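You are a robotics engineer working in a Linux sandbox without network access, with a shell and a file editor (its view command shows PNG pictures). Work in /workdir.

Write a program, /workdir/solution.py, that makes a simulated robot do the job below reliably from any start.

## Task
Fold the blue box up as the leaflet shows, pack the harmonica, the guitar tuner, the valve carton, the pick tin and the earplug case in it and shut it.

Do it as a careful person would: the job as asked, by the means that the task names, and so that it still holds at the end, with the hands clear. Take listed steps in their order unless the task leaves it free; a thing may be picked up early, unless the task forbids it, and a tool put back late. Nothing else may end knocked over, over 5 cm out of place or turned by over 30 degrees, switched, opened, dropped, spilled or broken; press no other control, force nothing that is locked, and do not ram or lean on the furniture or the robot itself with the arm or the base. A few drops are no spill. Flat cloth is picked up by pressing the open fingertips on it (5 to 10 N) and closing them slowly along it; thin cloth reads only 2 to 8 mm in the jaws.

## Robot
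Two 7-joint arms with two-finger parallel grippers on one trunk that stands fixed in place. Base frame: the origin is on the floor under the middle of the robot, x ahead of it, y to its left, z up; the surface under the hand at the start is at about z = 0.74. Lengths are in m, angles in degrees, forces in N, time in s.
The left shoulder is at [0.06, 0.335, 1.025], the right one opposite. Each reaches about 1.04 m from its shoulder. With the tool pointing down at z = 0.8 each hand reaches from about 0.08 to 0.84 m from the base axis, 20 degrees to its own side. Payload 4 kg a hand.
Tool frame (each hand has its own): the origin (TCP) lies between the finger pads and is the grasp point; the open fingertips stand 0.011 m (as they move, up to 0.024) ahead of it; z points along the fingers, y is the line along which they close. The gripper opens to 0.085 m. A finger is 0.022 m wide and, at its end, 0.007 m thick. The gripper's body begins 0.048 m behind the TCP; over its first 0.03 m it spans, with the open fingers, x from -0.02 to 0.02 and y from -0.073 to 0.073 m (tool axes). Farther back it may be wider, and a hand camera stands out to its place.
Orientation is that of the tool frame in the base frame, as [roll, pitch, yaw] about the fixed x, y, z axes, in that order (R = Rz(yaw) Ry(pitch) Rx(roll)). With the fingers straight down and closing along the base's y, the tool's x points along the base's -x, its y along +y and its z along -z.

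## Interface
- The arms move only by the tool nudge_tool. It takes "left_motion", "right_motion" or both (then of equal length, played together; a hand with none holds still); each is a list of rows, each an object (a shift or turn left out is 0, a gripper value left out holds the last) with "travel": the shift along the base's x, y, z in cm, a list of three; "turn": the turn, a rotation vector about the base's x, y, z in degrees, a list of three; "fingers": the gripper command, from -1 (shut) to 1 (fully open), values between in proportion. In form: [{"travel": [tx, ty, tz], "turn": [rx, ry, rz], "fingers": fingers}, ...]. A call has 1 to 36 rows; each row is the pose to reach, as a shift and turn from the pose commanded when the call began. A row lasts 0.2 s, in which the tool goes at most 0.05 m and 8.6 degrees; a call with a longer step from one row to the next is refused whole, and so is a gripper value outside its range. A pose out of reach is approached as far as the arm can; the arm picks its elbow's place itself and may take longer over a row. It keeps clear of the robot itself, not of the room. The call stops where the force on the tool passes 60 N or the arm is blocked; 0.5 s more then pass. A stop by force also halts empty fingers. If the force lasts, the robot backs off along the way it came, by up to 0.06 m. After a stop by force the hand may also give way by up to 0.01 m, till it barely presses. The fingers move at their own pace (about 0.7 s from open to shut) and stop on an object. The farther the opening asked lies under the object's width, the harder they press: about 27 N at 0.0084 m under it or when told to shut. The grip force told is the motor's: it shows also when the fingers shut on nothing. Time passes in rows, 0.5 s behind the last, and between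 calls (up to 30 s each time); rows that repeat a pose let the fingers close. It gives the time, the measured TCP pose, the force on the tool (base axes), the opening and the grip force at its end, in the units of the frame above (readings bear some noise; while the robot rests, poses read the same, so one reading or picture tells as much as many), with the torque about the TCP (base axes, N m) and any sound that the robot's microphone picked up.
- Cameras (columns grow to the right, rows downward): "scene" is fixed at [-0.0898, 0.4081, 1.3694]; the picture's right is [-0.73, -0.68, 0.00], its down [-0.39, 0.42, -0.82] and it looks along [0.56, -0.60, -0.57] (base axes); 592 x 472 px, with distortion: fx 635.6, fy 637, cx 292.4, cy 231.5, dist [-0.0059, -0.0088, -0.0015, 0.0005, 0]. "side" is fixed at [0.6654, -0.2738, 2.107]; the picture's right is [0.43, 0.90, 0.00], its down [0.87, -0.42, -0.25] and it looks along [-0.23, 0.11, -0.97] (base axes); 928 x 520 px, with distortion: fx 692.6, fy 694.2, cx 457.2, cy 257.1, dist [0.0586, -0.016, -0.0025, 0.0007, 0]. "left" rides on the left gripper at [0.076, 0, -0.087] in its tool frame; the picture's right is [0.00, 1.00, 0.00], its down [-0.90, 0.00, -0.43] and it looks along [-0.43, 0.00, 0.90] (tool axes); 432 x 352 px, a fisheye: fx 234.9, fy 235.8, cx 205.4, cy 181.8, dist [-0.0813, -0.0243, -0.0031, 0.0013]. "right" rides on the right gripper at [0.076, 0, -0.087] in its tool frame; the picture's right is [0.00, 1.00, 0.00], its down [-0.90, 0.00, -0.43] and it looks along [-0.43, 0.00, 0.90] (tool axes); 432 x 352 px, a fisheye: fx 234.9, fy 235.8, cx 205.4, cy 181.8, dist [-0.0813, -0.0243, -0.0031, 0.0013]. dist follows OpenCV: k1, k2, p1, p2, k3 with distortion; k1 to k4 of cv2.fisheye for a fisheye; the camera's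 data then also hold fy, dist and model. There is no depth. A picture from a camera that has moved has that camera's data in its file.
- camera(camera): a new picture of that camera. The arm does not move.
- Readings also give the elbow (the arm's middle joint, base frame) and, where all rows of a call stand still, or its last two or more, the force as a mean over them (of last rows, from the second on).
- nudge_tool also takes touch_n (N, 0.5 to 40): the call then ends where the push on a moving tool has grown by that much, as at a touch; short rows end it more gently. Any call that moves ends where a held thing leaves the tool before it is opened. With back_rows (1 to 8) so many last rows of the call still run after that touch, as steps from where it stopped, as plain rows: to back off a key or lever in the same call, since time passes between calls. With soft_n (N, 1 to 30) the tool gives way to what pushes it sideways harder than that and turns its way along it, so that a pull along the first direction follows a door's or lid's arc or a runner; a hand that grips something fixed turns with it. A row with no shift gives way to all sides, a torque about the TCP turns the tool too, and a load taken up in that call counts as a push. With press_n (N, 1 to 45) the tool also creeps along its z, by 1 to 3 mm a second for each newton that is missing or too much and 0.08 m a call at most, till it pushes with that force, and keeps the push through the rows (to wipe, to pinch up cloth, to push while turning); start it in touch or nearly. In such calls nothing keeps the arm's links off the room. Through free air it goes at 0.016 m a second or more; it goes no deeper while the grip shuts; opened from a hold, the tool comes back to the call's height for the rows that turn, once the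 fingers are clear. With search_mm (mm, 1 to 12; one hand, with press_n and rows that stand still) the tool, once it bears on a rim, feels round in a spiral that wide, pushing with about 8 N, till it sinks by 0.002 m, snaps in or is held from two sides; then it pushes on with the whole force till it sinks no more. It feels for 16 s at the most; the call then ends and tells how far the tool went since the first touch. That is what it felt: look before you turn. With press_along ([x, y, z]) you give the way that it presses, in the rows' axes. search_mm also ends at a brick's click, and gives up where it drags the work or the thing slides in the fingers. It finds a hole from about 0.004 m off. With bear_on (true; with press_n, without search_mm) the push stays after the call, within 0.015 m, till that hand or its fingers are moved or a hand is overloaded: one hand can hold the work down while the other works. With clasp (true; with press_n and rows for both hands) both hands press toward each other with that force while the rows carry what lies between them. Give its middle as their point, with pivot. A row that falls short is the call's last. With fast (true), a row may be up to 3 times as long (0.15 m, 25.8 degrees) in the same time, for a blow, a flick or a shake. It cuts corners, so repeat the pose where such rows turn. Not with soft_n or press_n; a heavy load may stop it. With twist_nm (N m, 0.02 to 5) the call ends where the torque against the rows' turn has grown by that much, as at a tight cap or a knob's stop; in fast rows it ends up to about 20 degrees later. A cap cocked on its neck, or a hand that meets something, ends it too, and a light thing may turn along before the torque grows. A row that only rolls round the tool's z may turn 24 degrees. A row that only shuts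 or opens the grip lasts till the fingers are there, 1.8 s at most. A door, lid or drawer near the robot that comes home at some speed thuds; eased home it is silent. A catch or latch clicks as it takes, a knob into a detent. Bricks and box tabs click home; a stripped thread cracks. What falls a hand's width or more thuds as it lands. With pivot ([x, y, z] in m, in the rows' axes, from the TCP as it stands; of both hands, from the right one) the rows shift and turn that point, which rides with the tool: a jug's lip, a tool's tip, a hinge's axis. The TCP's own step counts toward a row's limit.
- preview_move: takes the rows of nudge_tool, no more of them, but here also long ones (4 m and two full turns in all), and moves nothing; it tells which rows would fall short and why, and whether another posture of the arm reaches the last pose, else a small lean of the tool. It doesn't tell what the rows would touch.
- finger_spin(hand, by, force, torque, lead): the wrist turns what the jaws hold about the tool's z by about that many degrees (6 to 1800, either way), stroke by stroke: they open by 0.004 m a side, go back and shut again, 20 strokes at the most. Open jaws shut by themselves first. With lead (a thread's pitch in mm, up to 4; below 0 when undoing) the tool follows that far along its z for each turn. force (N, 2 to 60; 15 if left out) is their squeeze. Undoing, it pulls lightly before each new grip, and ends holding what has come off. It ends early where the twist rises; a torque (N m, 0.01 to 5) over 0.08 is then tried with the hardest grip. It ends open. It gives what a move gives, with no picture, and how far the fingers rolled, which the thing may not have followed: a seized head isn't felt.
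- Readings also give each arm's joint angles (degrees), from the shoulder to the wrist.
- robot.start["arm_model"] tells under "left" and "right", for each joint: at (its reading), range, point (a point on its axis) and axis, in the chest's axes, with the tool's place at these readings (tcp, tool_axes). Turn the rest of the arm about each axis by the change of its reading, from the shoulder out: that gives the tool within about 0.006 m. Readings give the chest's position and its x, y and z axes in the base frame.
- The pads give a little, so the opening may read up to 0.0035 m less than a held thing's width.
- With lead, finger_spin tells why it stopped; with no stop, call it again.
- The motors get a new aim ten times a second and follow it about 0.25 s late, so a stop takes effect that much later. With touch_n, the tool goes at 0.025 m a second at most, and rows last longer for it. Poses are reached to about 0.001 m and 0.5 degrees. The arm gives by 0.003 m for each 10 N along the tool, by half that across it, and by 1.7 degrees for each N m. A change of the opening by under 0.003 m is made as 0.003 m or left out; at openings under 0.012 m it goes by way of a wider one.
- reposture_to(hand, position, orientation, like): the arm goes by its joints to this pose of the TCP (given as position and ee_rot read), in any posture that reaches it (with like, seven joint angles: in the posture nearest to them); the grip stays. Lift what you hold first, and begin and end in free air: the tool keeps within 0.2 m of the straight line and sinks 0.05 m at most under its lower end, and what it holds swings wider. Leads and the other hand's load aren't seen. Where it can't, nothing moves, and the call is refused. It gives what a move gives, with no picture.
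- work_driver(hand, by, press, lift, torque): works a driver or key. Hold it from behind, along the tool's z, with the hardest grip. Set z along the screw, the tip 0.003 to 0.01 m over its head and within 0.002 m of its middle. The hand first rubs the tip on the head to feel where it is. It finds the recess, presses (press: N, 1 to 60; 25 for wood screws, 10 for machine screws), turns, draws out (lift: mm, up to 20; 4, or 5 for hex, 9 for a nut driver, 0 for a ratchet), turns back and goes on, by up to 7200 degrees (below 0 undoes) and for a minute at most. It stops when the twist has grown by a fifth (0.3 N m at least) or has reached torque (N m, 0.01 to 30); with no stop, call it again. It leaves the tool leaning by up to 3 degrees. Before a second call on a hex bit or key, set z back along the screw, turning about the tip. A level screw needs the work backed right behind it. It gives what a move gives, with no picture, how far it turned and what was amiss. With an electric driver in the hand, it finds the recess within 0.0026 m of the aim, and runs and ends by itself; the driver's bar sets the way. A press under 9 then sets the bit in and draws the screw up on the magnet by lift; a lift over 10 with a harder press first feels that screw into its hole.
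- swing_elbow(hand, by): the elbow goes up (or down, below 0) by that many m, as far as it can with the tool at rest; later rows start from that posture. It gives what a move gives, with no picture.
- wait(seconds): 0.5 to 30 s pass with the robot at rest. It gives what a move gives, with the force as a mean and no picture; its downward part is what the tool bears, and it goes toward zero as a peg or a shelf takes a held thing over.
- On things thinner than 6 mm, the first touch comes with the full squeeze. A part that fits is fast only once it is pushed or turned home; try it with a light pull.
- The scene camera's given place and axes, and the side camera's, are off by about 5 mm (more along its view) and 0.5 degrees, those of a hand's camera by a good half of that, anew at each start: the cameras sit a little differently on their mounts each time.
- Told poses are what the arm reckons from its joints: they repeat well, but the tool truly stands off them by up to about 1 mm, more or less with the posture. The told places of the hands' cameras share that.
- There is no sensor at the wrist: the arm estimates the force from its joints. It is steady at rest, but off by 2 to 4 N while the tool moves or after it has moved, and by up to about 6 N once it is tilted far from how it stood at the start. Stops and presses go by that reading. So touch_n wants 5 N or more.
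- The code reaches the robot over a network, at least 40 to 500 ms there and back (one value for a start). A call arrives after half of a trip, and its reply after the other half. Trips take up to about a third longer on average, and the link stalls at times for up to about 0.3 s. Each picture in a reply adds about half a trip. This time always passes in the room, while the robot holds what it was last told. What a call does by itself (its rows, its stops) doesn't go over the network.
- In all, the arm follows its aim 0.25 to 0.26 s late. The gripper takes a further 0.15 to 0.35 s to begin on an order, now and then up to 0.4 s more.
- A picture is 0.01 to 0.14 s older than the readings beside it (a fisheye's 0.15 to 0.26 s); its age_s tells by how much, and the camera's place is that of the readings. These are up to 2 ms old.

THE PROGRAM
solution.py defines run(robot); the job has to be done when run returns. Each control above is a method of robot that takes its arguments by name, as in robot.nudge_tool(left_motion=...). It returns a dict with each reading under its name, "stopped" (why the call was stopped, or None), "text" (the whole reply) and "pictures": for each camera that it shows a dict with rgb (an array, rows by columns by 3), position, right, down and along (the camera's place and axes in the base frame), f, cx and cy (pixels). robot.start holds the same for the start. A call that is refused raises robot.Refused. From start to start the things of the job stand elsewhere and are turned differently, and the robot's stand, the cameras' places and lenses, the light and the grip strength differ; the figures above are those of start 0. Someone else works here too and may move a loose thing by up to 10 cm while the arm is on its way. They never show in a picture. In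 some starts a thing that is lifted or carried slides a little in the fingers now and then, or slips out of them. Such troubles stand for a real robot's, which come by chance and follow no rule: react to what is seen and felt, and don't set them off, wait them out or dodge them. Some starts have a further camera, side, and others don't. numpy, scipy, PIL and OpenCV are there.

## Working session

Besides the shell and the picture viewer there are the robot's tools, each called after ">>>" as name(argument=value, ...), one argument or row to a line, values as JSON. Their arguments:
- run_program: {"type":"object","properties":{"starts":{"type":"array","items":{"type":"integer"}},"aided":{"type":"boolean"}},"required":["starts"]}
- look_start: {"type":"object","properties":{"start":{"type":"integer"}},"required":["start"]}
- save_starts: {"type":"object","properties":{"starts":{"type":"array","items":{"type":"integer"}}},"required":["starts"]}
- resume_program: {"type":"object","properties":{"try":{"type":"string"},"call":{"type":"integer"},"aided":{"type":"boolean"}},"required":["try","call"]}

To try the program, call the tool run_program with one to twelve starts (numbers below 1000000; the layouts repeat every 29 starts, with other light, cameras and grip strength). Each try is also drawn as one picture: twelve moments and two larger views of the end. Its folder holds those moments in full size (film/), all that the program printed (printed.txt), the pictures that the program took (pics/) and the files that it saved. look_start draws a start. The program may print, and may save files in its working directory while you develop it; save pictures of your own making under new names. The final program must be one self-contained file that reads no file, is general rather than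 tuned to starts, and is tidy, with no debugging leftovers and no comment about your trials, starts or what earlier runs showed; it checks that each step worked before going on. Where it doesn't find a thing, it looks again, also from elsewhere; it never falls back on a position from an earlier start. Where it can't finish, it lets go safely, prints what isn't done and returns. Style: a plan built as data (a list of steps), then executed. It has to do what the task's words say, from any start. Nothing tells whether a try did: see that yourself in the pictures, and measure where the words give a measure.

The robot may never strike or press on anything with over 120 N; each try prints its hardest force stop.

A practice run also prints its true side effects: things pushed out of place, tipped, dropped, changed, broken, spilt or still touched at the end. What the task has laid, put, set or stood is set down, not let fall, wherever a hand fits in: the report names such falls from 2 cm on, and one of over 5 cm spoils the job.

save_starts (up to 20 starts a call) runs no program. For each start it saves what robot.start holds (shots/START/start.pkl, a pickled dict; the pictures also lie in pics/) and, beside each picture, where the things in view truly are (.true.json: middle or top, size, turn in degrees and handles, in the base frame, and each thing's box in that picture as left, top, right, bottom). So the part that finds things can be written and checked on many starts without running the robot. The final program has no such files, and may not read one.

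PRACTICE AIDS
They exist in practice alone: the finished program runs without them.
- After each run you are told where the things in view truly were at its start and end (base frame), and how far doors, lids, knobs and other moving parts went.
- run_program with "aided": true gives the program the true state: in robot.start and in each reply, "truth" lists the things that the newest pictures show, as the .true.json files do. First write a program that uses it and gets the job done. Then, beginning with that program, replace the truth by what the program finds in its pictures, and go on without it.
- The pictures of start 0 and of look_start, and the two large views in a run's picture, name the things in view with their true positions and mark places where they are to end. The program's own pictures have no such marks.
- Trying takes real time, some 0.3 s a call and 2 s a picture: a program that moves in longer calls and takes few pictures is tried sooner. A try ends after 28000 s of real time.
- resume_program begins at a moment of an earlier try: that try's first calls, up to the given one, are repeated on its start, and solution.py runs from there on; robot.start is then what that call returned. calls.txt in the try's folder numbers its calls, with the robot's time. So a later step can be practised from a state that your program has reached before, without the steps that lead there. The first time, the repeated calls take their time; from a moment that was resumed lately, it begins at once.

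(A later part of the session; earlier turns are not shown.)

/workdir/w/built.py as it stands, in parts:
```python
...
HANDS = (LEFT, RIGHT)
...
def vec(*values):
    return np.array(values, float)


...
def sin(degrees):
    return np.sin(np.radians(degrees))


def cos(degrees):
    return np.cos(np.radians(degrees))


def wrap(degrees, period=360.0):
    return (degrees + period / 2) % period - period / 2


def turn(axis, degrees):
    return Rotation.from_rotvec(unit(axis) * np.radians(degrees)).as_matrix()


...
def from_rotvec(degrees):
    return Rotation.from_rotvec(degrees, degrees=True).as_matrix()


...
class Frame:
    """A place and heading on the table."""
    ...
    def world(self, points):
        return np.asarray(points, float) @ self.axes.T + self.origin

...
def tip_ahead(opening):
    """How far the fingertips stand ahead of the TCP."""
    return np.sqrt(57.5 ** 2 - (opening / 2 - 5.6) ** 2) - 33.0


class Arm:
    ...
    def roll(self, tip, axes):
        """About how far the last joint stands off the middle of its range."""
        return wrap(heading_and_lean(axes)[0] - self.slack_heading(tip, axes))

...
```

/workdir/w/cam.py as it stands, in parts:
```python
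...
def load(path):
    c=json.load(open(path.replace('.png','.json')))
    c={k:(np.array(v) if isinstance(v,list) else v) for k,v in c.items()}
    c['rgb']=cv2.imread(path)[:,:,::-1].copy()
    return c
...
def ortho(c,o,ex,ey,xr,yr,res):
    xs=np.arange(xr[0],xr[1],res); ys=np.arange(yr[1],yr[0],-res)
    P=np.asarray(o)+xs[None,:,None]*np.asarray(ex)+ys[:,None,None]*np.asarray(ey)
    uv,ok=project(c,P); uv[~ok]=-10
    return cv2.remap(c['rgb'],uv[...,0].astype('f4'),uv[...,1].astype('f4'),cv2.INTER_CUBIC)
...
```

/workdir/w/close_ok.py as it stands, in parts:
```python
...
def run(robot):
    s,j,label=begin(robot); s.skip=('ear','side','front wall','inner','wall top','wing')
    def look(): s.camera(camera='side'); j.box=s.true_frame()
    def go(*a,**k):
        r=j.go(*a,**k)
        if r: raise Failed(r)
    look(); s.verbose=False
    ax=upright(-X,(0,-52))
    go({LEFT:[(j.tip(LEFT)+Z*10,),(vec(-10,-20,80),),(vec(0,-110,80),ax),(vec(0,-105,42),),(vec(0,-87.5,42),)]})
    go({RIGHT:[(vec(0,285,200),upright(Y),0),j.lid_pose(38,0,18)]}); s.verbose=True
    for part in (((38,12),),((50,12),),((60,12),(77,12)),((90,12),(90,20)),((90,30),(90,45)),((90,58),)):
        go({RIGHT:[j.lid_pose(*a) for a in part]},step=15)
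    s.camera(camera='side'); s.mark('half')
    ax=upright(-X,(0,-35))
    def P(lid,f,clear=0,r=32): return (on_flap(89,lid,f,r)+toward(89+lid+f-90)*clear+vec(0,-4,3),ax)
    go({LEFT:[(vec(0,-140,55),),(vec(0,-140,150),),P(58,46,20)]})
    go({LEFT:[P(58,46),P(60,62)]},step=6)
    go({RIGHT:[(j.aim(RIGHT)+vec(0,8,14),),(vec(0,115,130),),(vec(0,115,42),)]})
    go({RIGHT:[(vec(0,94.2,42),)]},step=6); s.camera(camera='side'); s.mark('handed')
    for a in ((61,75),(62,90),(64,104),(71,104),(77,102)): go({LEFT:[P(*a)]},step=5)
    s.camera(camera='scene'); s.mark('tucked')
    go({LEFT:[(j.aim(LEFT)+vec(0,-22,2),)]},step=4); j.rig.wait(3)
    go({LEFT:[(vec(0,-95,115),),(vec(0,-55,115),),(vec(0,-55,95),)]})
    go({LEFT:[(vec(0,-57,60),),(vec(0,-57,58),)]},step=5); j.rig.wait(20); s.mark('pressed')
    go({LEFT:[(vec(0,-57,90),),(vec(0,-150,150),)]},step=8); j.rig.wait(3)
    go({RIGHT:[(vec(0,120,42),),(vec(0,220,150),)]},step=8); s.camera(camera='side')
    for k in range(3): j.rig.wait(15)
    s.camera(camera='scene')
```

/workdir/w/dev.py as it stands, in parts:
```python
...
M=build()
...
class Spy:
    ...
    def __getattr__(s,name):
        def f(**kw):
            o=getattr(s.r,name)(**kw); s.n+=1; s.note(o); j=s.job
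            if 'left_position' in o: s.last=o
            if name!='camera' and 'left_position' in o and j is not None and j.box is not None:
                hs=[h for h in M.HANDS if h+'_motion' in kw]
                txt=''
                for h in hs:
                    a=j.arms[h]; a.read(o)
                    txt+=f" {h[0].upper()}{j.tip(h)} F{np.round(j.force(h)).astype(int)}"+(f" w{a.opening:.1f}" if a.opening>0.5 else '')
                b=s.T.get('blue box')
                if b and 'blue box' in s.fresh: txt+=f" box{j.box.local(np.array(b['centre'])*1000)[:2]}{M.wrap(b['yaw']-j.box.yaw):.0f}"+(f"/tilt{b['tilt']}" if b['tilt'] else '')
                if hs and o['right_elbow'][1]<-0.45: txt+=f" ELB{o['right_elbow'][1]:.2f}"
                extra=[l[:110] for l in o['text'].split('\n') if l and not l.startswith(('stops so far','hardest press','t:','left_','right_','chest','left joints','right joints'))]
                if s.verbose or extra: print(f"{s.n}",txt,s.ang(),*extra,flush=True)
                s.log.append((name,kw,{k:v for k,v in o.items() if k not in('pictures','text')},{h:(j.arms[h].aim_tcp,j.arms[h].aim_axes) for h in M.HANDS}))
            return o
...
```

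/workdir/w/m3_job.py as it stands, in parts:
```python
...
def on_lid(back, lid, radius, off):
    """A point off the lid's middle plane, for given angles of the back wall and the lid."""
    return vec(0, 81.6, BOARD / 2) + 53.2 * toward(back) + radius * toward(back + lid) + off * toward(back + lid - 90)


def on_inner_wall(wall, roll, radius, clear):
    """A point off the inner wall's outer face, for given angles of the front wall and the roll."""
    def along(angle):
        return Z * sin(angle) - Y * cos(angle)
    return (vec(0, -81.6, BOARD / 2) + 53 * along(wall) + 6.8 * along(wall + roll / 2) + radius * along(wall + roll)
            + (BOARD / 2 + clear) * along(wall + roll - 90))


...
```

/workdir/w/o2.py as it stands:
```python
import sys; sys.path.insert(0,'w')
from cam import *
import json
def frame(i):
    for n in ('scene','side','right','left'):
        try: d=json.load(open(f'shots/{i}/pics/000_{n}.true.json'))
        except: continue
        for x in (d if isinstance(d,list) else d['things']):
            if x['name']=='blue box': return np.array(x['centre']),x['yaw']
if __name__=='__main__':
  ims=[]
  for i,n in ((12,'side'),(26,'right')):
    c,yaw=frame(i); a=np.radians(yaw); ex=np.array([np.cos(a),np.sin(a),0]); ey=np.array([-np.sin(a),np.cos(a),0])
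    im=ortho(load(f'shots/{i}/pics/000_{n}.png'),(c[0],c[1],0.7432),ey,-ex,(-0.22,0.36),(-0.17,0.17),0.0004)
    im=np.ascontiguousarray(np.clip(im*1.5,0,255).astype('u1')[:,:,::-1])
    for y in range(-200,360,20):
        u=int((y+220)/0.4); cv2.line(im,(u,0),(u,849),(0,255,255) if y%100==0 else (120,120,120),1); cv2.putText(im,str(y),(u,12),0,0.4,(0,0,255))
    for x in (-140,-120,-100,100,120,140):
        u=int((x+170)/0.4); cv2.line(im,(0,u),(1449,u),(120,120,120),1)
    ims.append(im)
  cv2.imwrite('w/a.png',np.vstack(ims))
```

View /workdir/w/b.png

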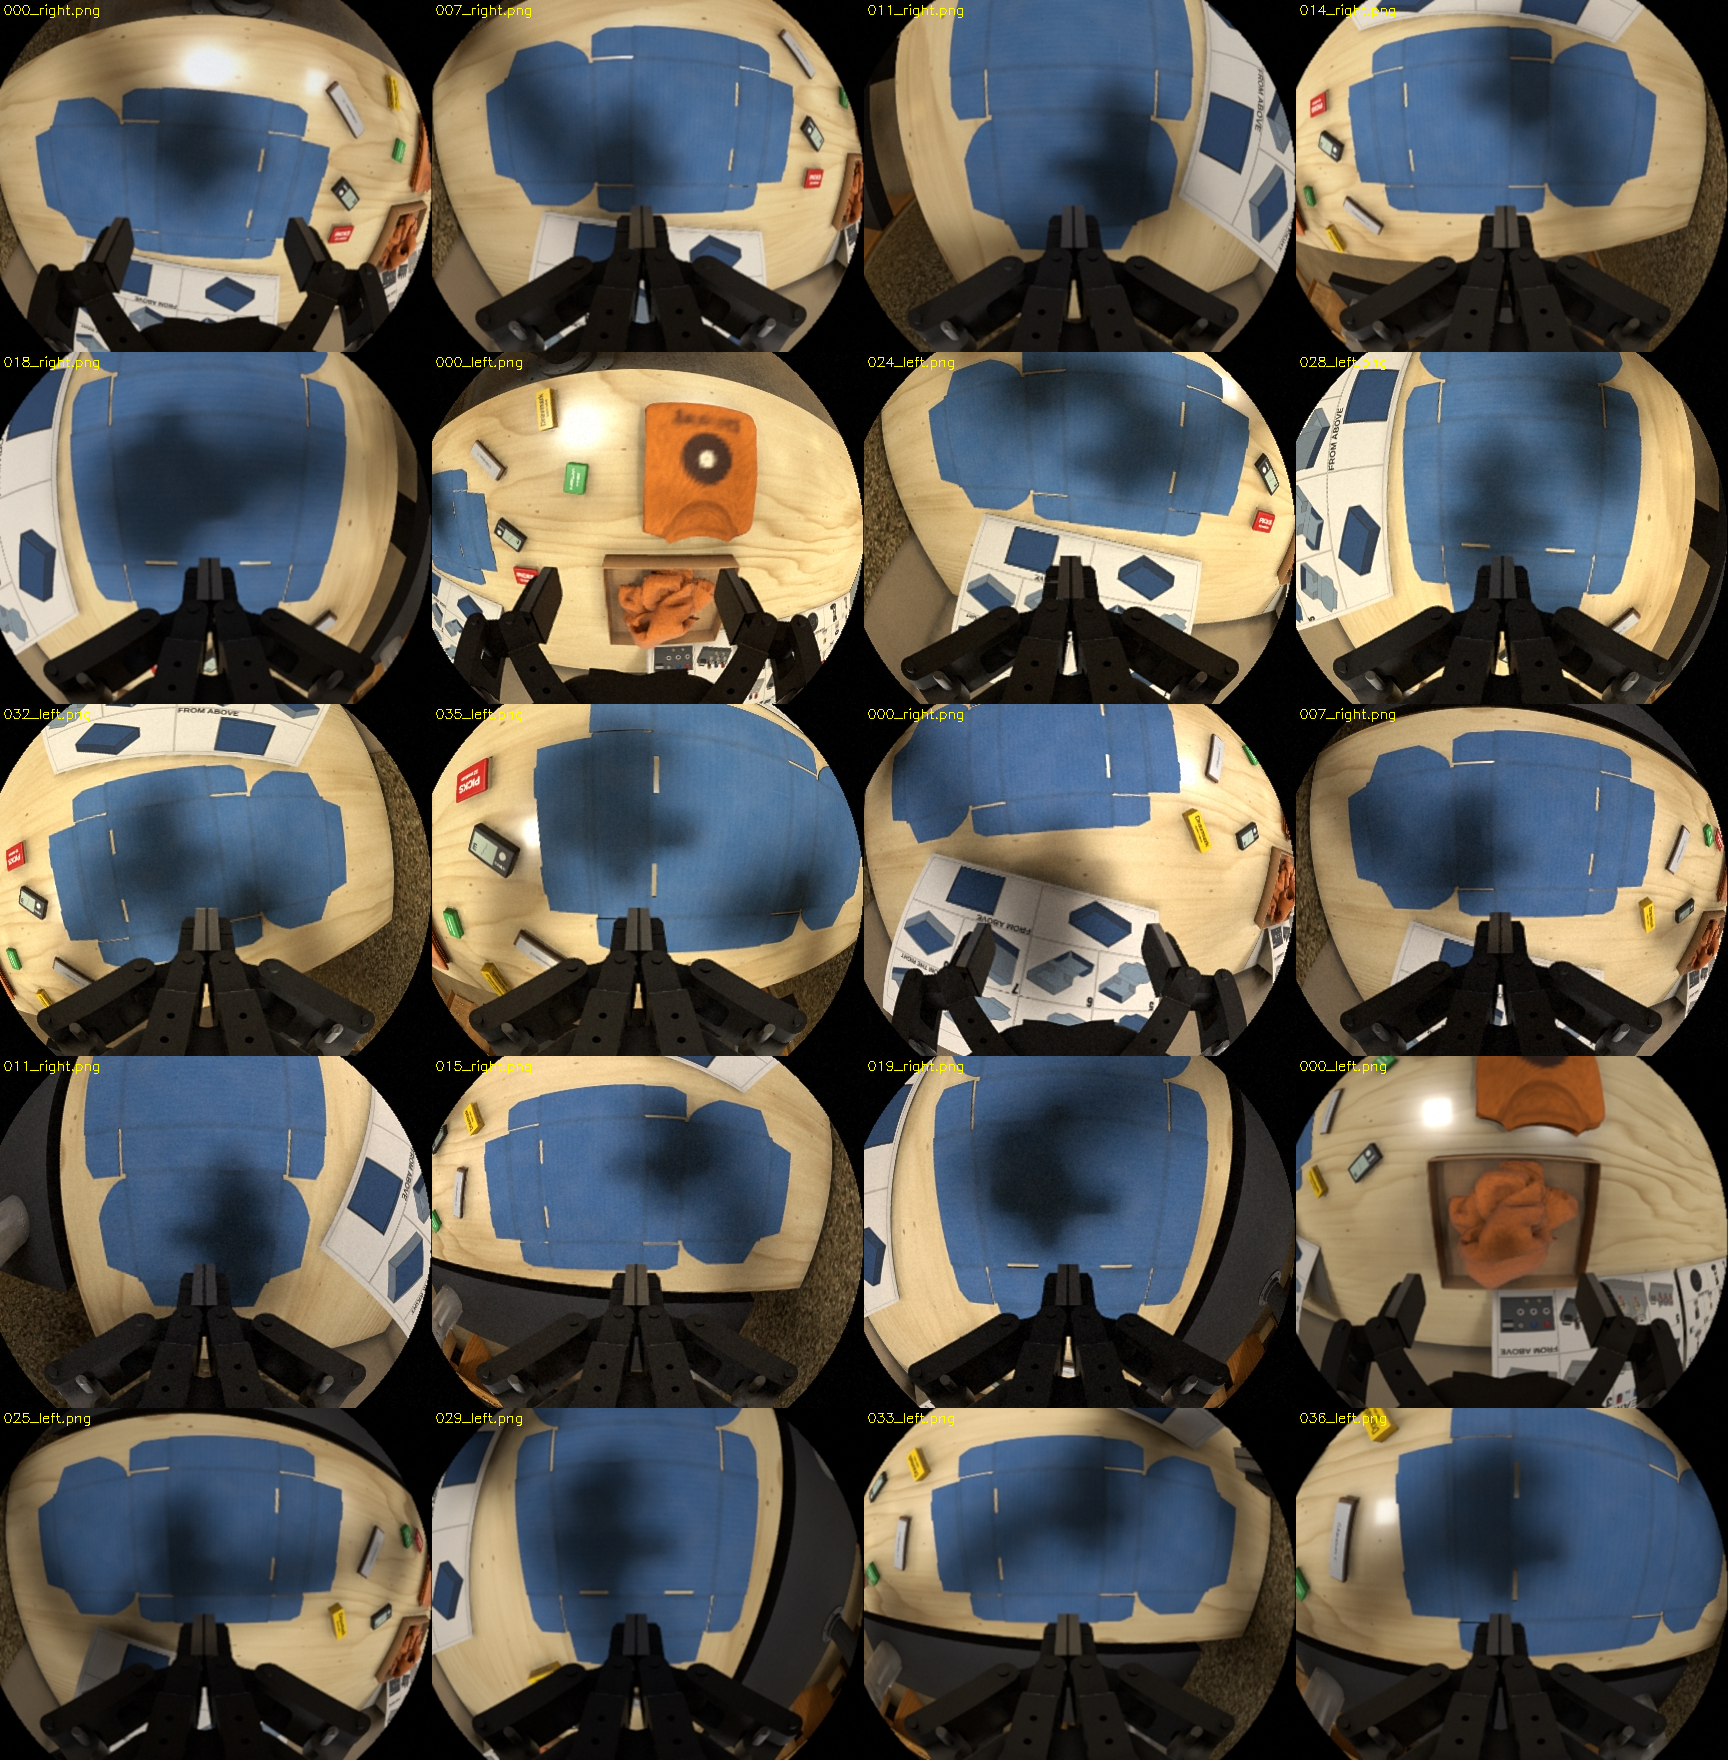

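View /workdir/w/a.png

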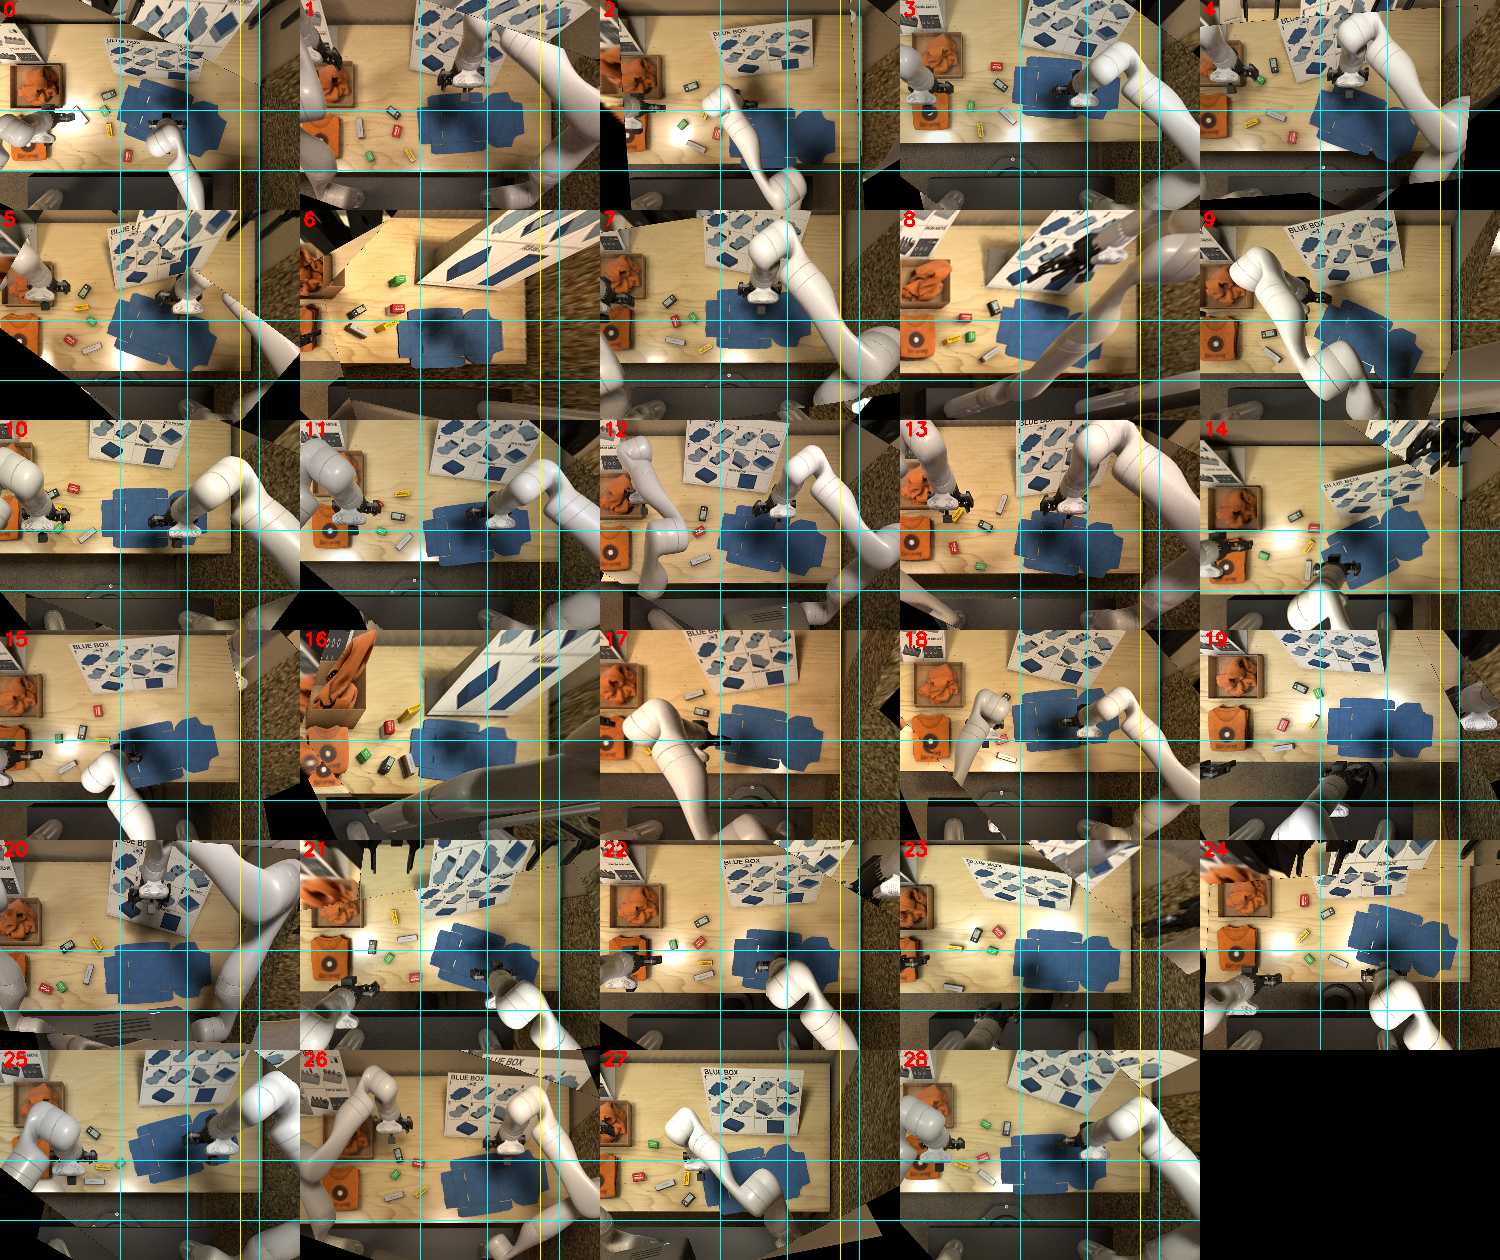

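```bash
cd /workdir; cat > w/q.py <<'E'
import sys; sys.path.insert(0,'w')
from cam import *
from o2 import frame
import glob
np.set_printoptions(precision=2,suppress=True,linewidth=200)
names=['harmonica','guitar tuner','valve carton','pick tin','earplug case']
tiles=[]
for i in range(29):
    T={}
    for f in glob.glob(f'shots/{i}/pics/*.true.json'):
        d=json.load(open(f))
        for t in (d if isinstance(d,list) else d['things']): T[t['name']]=t
    c,yaw=frame(i); a=np.radians(yaw); ex=np.array([np.cos(a),np.sin(a),0]); ey=np.array([-np.sin(a),np.cos(a),0])
    r=load(f'shots/{i}/pics/000_right.png'); l=load(f'shots/{i}/pics/000_left.png')
    im=ortho(r,(c[0],c[1],0.7432),ey,-ex,(-0.1,0.28),(-0.08,0.08),0.004).reshape(-1,3).astype(float); im=im[im.sum(1)>40]
    q=(im[:,2]-im[:,0])/(im[:,2]+im[:,0]+12)
    tb=ortho(r,(c[0],c[1],0.74),ey,-ex,(-0.3,-0.21),(-0.12,0.12),0.004).reshape(-1,3).astype(float); tb=tb[tb.sum(1)>40]
    p=(tb[:,2]-tb[:,0])/(tb[:,2]+tb[:,0]+12)
    if i%2==0: print(i,T['blue box']['foot_top_z'],np.percentile(q,[10,50,90]),np.percentile(p,[10,50,90]),np.median(im,0),np.median(tb,0),T.get('box leaflet',{}).get('size'),round(r['f']),r['rgb'].shape)
    if i<14:
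      row=[]
      for n in names:
        t=T[n]; a=np.radians(t['yaw']); ex=np.array([np.cos(a),np.sin(a),0]); ey=np.array([-np.sin(a),np.cos(a),0])
        row.append(ortho(l,(t['centre'][0],t['centre'][1],t['foot_top_z'][1]),ex,ey,(-0.07,0.07),(-0.04,0.04),0.001)[:80,:140])
      tiles.append(np.hstack(row))
cv2.imwrite('w/a.png',np.hstack([np.vstack(tiles[:7]),np.vstack(tiles[7:])])[:,:,::-1])
E
python3 w/q.py
```

```text
0 [0.74, 0.743] [0.21 0.24 0.27] [-0.3  -0.27 -0.11] [ 61.  80. 104.] [204. 167. 114.] [0.42, 0.193, 0.265] 235 (352, 432, 3)
2 [0.74, 0.743] [0.24 0.27 0.29] [-0.34 -0.28 -0.17] [49. 68. 89.] [186. 150. 102.] [0.42, 0.193, 0.265] 235 (352, 432, 3)
4 [0.74, 0.743] [0.23 0.26 0.28] [-0.27 -0.24 -0.13] [ 58.   78.5 102. ] [244. 207. 148.] [0.42, 0.193, 0.265] 235 (352, 432, 3)
6 [0.74, 0.743] [0.24 0.28 0.3 ] [-0.49 -0.24 -0.19] [43. 63. 82.] [191. 166. 114.] None 235 (352, 432, 3)
8 [0.74, 0.743] [0.24 0.26 0.28] [-0.28 -0.25 -0.17] [ 76. 102. 133.] [252. 209. 147.] [0.42, 0.193, 0.265] 235 (352, 432, 3)
10 [0.74, 0.743] [0.26 0.29 0.31] [-0.25 -0.15 -0.12] [ 80. 113. 148.] [254. 253. 186.] None 235 (352, 432, 3)
12 [0.74, 0.743] [0.24 0.27 0.3 ] [-0.26 -0.22 -0.19] [41. 57. 76.] [219. 185. 136.] None 235 (352, 432, 3)
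14 [0.74, 0.743] [0.22 0.24 0.27] [-0.33 -0.27 -0.14] [53. 73. 92.] [192. 158. 106.] None 235 (352, 432, 3)
16 [0.74, 0.743] [0.26 0.29 0.32] [-0.25 -0.23 -0.16] [39. 57. 77.] [191. 165. 119.] None 235 (352, 432, 3)
18 [0.74, 0.743] [0.2  0.25 0.28] [-0.39 -0.27 -0.24] [ 61.  84. 109.] [217. 178. 122.] None 235 (352, 432, 3)
20 [0.74, 0.743] [0.27 0.3  0.33] [-0.26 -0.19 -0.03] [ 75. 106. 146.] [246. 219. 167.] [0.42, 0.193, 0.265] 235 (352, 432, 3)
22 [0.74, 0.743] [0.23 0.27 0.3 ] [-0.26 -0.24 -0.22] [39. 54. 72.] [196. 166. 117.] None 235 (352, 432, 3)
24 [0.74, 0.743] [0.24 0.27 0.3 ] [-0.25 -0.24 -0.22] [50. 71. 94.] [203. 174. 123.] None 235 (352, 432, 3)
26 [0.74, 0.743] [0.24 0.26 0.28] [-0.3  -0.26 -0.24] [51.5 71.  91. ] [201.  170.  114.5] [0.42, 0.193, 0.265] 235 (352, 432, 3)
28 [0.74, 0.743] [0.2  0.25 0.27] [-0.36 -0.28 -0.22] [51.  69.  88.5] [199. 165. 111.] None 235 (352, 432, 3)
```

View /workdir/w/a.png

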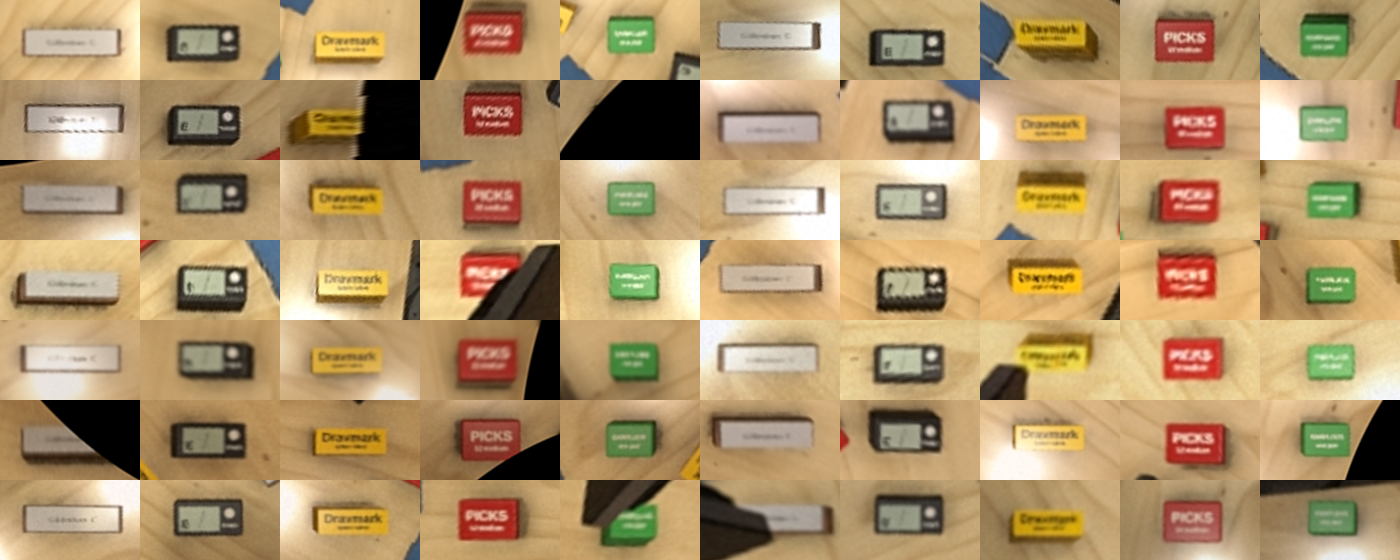

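```bash
cd /workdir; cat > w/m2_vision.py <<'E'


# ---------------------------------------------------------------------------- the box as a model

TABLE = 740.0
BOARD = 3.2


class Panel:
    """One panel of the blank. Its outline and crease are given as they lie in the flat blank."""

    def __init__(self, parent, hinge, out, corners):
        self.parent, self.hinge, self.out = parent, vec(*hinge, BOARD / 2), vec(*out, 0)
        self.corners = vec(*corners)
        ends = np.roll(self.corners, -1, axis=0)
        self.outline = np.vstack([np.linspace(a, b, int(np.linalg.norm(b - a) // 14) + 1, endpoint=False)
                                  for a, b in zip(self.corners, ends)])

    def on_crease(self, points):
        return np.abs((points - self.hinge[:2]) @ self.out[:2]) < (0.01 if self.parent else 0)

    def holds(self, points):
        """Which of the flat points lie within the outline, which is convex."""
        sides = np.roll(self.corners, -1, axis=0) - self.corners
        offsets = points[:, None] - self.corners
        turns = sides[:, 0] * offsets[..., 1] - sides[:, 1] * offsets[..., 0]
        return (turns > 0).all(axis=1) | (turns < 0).all(axis=1)


def mirrored(half):
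    return list(half) + [(-x, y) for x, y in half[::-1]]


def blank_panels():
    panels = {
        "floor": Panel(None, (0, 0), (0, 0), mirrored([(96.6, -81.6), (96.6, 81.6)])),
        "front wall": Panel("floor", (0, -81.6), (0, -1), mirrored([(96.6, -81.6), (96.6, -134.6)])),
        "wall top": Panel("front wall", (0, -134.6), (0, -1), mirrored([(93, -134.6), (93, -141.4)])),
        "inner wall": Panel("wall top", (0, -141.4), (0, -1), mirrored([(92, -141.4), (90, -192.3)])),
        "back wall": Panel("floor", (0, 81.6), (0, 1), mirrored([(95, 81.6), (95, 134.8)])),
        "lid": Panel("back wall", (0, 134.8), (0, 1), mirrored([(92, 134.8), (92, 288)])),
        "flap": Panel("lid", (0, 288), (0, 1), mirrored([(87, 288), (75, 332.5)]))}
    for name, sx in (("near", 1), ("far", -1)):
        def at(*corners):
            return [(sx * x, y) for x, y in corners]
        side = name + " side"
        panels[side] = Panel("floor", (sx * 96.6, 0), (sx, 0), at((96.6, -78.2), (149.6, -78.2), (149.6, 78.2), (96.6, 78.2)))
        for end, sy in (("front", -1), ("back", 1)):
            ear = [(x, sy * y) for x, y in ((98, 78.2), (148, 78.2), (148, 118), (139, 136.5), (98, 136.5))]
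            panels[f"{name} {end} ear"] = Panel(side, (0, sy * 78.2), (0, sy), at(*ear))
        panels[name + " wing"] = Panel("lid", (sx * 92, 0), (sx, 0), at(
            (92, 141), (101, 145), (113, 155), (125, 170), (137, 190), (137, 263), (92, 279)))
    return panels


PANELS = blank_panels()


def cut_edges(name):
    """Which stretches of a panel's outline are cut, and show brown, and not creased."""
    starts = PANELS[name].outline
    ends = np.roll(starts, -1, axis=0)
    creases = [panel for other, panel in PANELS.items() if name in (other, panel.parent)]
    return ~np.any([panel.on_crease(starts) & panel.on_crease(ends) for panel in creases], axis=0)


CUT = {name: cut_edges(name) for name in PANELS}


def place_panels(frame, angles):
    """Each panel's rotation and shift from the flat blank into the base frame."""
    places = {}
    for name, panel in PANELS.items():
        axes, shift = places.get(panel.parent, (frame.axes, frame.origin))
        if angles.get(name):
            fold = turn(np.cross(panel.out, Z), angles[name])
            axes, shift = axes @ fold, shift + axes @ (panel.hinge - fold @ panel.hinge)
        places[name] = axes, shift
    return places


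# ---------------------------------------------------------------------------- seeing

MOUNT_DOUBT = vec(3, 3, 3, 0.3, 0.3, 0.3, 0.5)


class View:
    """A hand camera's picture.

    The mount holds what the camera's told place is off by (shift, turn), and how far blur moves edges.
    The blockers are balls (x, y, z, radius) that cover the robot's own arms.
    """

    def __init__(self, picture, mount, blockers):
        self.rgb = np.asarray(picture["rgb"], np.float32)
        self.lens = {key: picture[key] for key in ("f", "fy", "cx", "cy", "dist")}
        self.told = vec(*picture["position"]) * 1000, np.column_stack([picture[k] for k in ("right", "down", "along")])
        self.mount = mount
        red, blue = self.rgb[..., 0], self.rgb[..., 2]
        self.blue = np.clip(((blue - red) / (blue + red + 12) - 0.03) / 0.36 + 0.5, 0, 1)
        self.clear = self.unblocked(blockers)

    def place(self):
        position, axes = self.told
        return position + axes @ self.mount[:3], axes @ from_rotvec(self.mount[3:6])

    def spread(self, angle):
        return angle * np.polyval(list(self.lens["dist"])[::-1] + [1.0], angle ** 2)

    def project(self, points):
        position, axes = self.place()
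        local = (points - position) @ axes
        off = np.maximum(np.hypot(local[..., 0], local[..., 1]), 1e-9)
        scale = self.spread(np.minimum(np.arctan2(off, local[..., 2]), 1.3)) / off
        lens = self.lens
        return local[..., :2] * scale[..., None] * (lens["f"], lens["fy"]) + (lens["cx"], lens["cy"])

    def unblocked(self, blockers):
        lens, (position, axes) = self.lens, self.place()
        rows, columns = np.indices(self.blue.shape)
        flat = np.dstack([(columns - lens["cx"]) / lens["f"], (rows - lens["cy"]) / lens["fy"]])
        off = np.maximum(np.linalg.norm(flat, axis=2), 1e-9)
        angle = np.interp(off, self.spread(np.linspace(0, 1.3, 99)), np.linspace(0, 1.3, 99))
        rays = np.dstack([flat * (np.sin(angle) / off)[..., None], np.cos(angle)]) @ axes.T
        clear = (angle < 1.08) & (rows > 1) & (columns > 1) & (rows < rows.max() - 1) & (columns < columns.max() - 1)
        for ball in blockers:
            toward_ball = ball[:3] - position
            clear &= rays @ toward_ball < np.sqrt(max(toward_ball @ toward_ball - ball[3] ** 2, 1.0))
        return clear

    def sample(self, image, points):
        """The image's values at points of the room, and whether each point is in sight."""
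        pixels = self.project(points).astype(np.float32)
        return (cv2.remap(image, pixels, None, cv2.INTER_LINEAR),
                cv2.remap(self.clear.astype(np.uint8), pixels, None, cv2.INTER_NEAREST) > 0)

    def rims(self, frame, angles):
        """The stretches of each panel's cut edges that this camera sees."""
        eye, places, seen = self.place()[0], place_panels(frame, angles), {}
        for name, (axes, shift) in places.items():
            starts = PANELS[name].outline
            ends = np.roll(starts, -1, axis=0)
            middles, outward = (starts + ends) / 2, (ends - starts) @ [[0, -1], [1, 0]]
            outward *= np.sign(np.sum(outward * (middles - starts.mean(axis=0)), axis=1))[:, None]
            facing = np.sum(outward * (((eye - shift) @ axes)[:2] - middles), axis=1) > 0
            index = np.flatnonzero(CUT[name] & facing)
            points = np.column_stack([middles[index], np.full(len(index), BOARD / 2)]) @ axes.T + shift
            for other, (other_axes, other_shift) in places.items():
                if other != name and len(index):
                    near, far = (eye - other_shift) @ other_axes, (points - other_shift) @ other_axes
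                    face = BOARD if near[2] > BOARD / 2 else 0.0
                    with np.errstate(all="ignore"):
                        part = (face - near[2]) / (far[:, 2] - near[2])
                        hidden = (part > 0) & (part < 1) & PANELS[other].holds((near + part[:, None] * (far - near))[:, :2])
                    index, points = index[~hidden], points[~hidden]
            seen[name] = index
        return seen

    def drawn(self, frame, angles, rims=None, fine=3):
        """How blue each pixel would be if the box stood so."""
        rims = self.rims(frame, angles) if rims is None else rims
        canvas, eye, brown = np.zeros(np.multiply(self.blue.shape, fine), np.uint8), self.place()[0], []
        for name, (axes, shift) in place_panels(frame, angles).items():
            flat = PANELS[name].outline @ axes[:, :2].T + shift
            faces = np.rint(((self.project(np.stack([flat, flat + axes[:, 2] * BOARD])) + 0.5) * fine - 0.5) * 16).astype(np.int32)
            ends = np.roll(faces, -1, axis=1)
            edges = np.stack([faces[0], ends[0], ends[1], faces[1]], axis=1)
            for polygon in [faces[int((eye - shift) @ axes[:, 2] > BOARD / 2)], *edges[~CUT[name]]]:
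                cv2.fillPoly(canvas, [polygon], 255, shift=4)
            brown += list(edges[rims[name]])
        for polygon in brown:
            cv2.fillPoly(canvas, [polygon], 0, shift=4)
        share = cv2.resize(canvas, self.blue.shape[::-1], interpolation=cv2.INTER_AREA).astype(np.float32) / 255
        share = cv2.GaussianBlur(share, (0, 0), 0.9)
        return share / (share + np.float32(np.exp(self.mount[6])) * (1 - share))

    def misfit(self, frame, angles):
        return float(np.sum(np.square(self.drawn(frame, angles) - self.blue)[self.clear]))


def fit_box(views, frame, angles, free=(), mounts=(), blurs=(4, 2, 1, 0.5, 0.5)):
    """Adjusts the box's place, the free creases' angles and the given mounts until drawing and pictures agree."""
    angles = dict(angles)
    steps = np.concatenate([vec(0.6, 0.6, 0.25), np.full(len(free), 1.0)] + [MOUNT_DOUBT / 3] * len(mounts))
    doubts = np.concatenate([vec(50, 50, 20), np.full(len(free), 20.0)] + [MOUNT_DOUBT] * len(mounts))
    values = np.concatenate([vec(*frame.origin[:2], frame.yaw), [angles.get(name, 0.0) for name in free], *mounts])
    expected = np.where(np.arange(len(values)) < 3 + len(free), values, 0.0)

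    def adopt(values):
        angles.update(zip(free, values[3:].tolist()))
        for k, mount in enumerate(mounts):
            mount[:] = values[3 + len(free) + 7 * k:][:7]
        return Frame((values[0], values[1], TABLE), values[2])

    for blur in blurs:
        normal, pull = np.diag(doubts ** -2), (expected - values) / doubts ** 2
        for view in views:
            rims = view.rims(adopt(values), angles)
            mask = view.clear.astype(np.float32)

            def gap(values):
                return cv2.GaussianBlur((view.drawn(adopt(values), angles, rims) - view.blue) * mask, (0, 0), blur)
            middle = gap(values)
            weight = (mask * 0.05 / (1 + np.square(middle / 0.3)) ** 2).ravel()
            slopes = np.zeros((len(values), middle.size), np.float32)
            for k, step in enumerate(np.diag(steps)):
                if k < 3 + len(free) or mounts[(k - 3 - len(free)) // 7] is view.mount:
                    slopes[k] = (gap(values + step) - gap(values - step)).ravel() / (2 * steps[k])
            normal += (slopes * weight) @ slopes.T
            pull -= slopes @ (weight * middle.ravel())
        values = values + np.linalg.solve(normal, pull)
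    return adopt(values), angles
E
cat > w/vt.py <<'E'
import sys,glob,json,time; sys.path.insert(0,'/workdir/w')
from dev import *
globals().update({k:v for k,v in M.__dict__.items() if not k.startswith('__')})
from o2 import frame as tframe
np.set_printoptions(precision=2,suppress=True,linewidth=200)
def pic(path):
    c=json.load(open(path.replace('.png','.json'))); c['rgb']=cv2.imread(path)[:,:,::-1].copy(); return c
def balls(c,w=0):
    r,d,a=[np.array(c[k]) for k in ('right','down','along')]
    x=-0.9026*d-0.4305*a; z=-0.4305*d+0.9026*a; R=np.column_stack([x,r,z]); t=np.array(c['position'])*1000-R@vec(76,0,-87)
    ah=tip_ahead(w)
    B=[(0,s*y,zz,rad) for s in (1,-1) for y,zz,rad in ((w/2+3,ah-6,14),(w/2+5,ah-22,17),(w/2+14,ah-42,21),(w/4+36,-35,22),(w/8+46,-52,20),(25,-55,32))]
    return [np.append(t+R@vec(*b[:3]),b[3]) for b in B]
def overlay(v,fr,an,scale=2):
    im=cv2.resize(np.clip(v.rgb*1.3,0,255).astype('u1')[:,:,::-1],None,fx=scale,fy=scale,interpolation=cv2.INTER_CUBIC).copy()
    e=cv2.resize(v.drawn(fr,an),None,fx=scale,fy=scale)>0.5
    cs,_=cv2.findContours(e.astype('u1'),cv2.RETR_LIST,cv2.CHAIN_APPROX_NONE); cv2.drawContours(im,cs,-1,(0,0,255),1)
    cs,_=cv2.findContours(cv2.resize(v.clear.astype('u1'),None,fx=scale,fy=scale),cv2.RETR_LIST,cv2.CHAIN_APPROX_NONE); cv2.drawContours(im,cs,-1,(0,255,0),1)
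    return im
def calib(run,i,pick=None):
    mounts={h:np.zeros(7) for h in HANDS}; views=[]
    for h in HANDS:
        for k,f in enumerate(sorted(glob.glob(f'runs/{run}_start{i}/pics/*_{h}.png'))[1:]):
            if pick is None or k in pick: c=pic(f); views.append(View(c,mounts[h],balls(c)))
    c,yaw=tframe(i); fr=Frame((c[0]*1000+3,c[1]*1000-3,740),yaw+1); t=time.time()
    fr,an=fit_box(views,fr,{},mounts=list(mounts.values()),blurs=(4,2,1,1,.5,.5))
    print(i,fr.origin[:2]-c[:2]*1000,round(wrap(fr.yaw-yaw),2),mounts,round(time.time()-t,1))
    return views,fr
if __name__=='__main__':
    acc=[]
    for i in (3,10,20):
        views,fr=calib('043',i)
        print('   single',*[np.append(fr.local(f.origin)[:2],f.yaw-fr.yaw) for f in (fit_box([v],fr,{},blurs=(1,.5,.5))[0] for v in views)])
        ys,xs=np.meshgrid(np.arange(-205,345,0.4),np.arange(160,-160,-0.4))
        for v in views:
            b,ok=v.sample(v.blue,fr.world(np.dstack([xs,ys,np.full(xs.shape,3.2)]))); acc.append((b*ok,ok))
        if i==3: cv2.imwrite('w/b.png',np.hstack([overlay(views[k],fr,{}) for k in (4,1)]))
    m=sum(a for a,_ in acc)/np.maximum(sum(o.astype(float) for _,o in acc),1); np.save('w/blank.npy',m)
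    im=cv2.cvtColor((m*255).astype('u1'),cv2.COLOR_GRAY2BGR)
    for p in PANELS.values(): cv2.polylines(im,[np.rint(np.column_stack([(p.corners[:,1]+205)/.4,(160-p.corners[:,0])/.4])).astype('i4')],True,(0,0,255),1)
    cv2.imwrite('w/a.png',im)
E
sed -i '/^BOARD = 3.2/d' w/m3_job.py; python3 w/vt.py
```

```text
3 [0.23 0.95] -0.32 {'left': array([-0.9 ,  0.73,  0.32, -0.08, -0.07, -0.12,  0.19]), 'right': array([-1.39,  1.04, -1.89, -0.06, -0.06, -0.  ,  0.12])} 3.7
   single [ 1.17  0.81 -0.15] [ 0.2   0.61 -0.08] [ 0.39  0.   -0.11] [ 0.69 -0.06 -0.16] [-0.31 -0.3   0.01] [-0.8  -0.23 -0.08] [-0.27 -0.76  0.04] [-0.16  0.15 -0.01]
10 [-1.18  0.8 ] 0.56 {'left': array([ 1.99,  0.76, -3.35,  0.  ,  0.19,  0.13,  0.41]), 'right': array([ 0.49,  1.33, -4.79, -0.02, -0.04, -0.05,  0.34])} 4.2
   single [ 0.06  0.4  -0.01] [ 0.09  0.18 -0.01] [ 0.79 -0.31  0.11] [-0.17 -0.17  0.02] [-0.08 -0.35 -0.08] [-0.13  0.35 -0.05] [ 0.02 -0.02 -0.01] [-0.14  0.51 -0.05]
20 [-1.07 -0.95] -0.14 {'left': array([ 1.31,  0.44, -2.54,  0.02,  0.1 ,  0.14,  0.12]), 'right': array([ 1.02, -0.45, -4.4 ,  0.02,  0.15, -0.05,  0.24])} 3.6
   single [-0.05  0.32  0.07] [ 0.04 -0.06  0.03] [ 0.25 -0.1   0.06] [-0.22 -0.05 -0.02] [-0.14  0.14 -0.04] [-0.21  0.22 -0.12] [ 0.08 -0.56 -0.07] [ 0.15  0.22 -0.03]
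```

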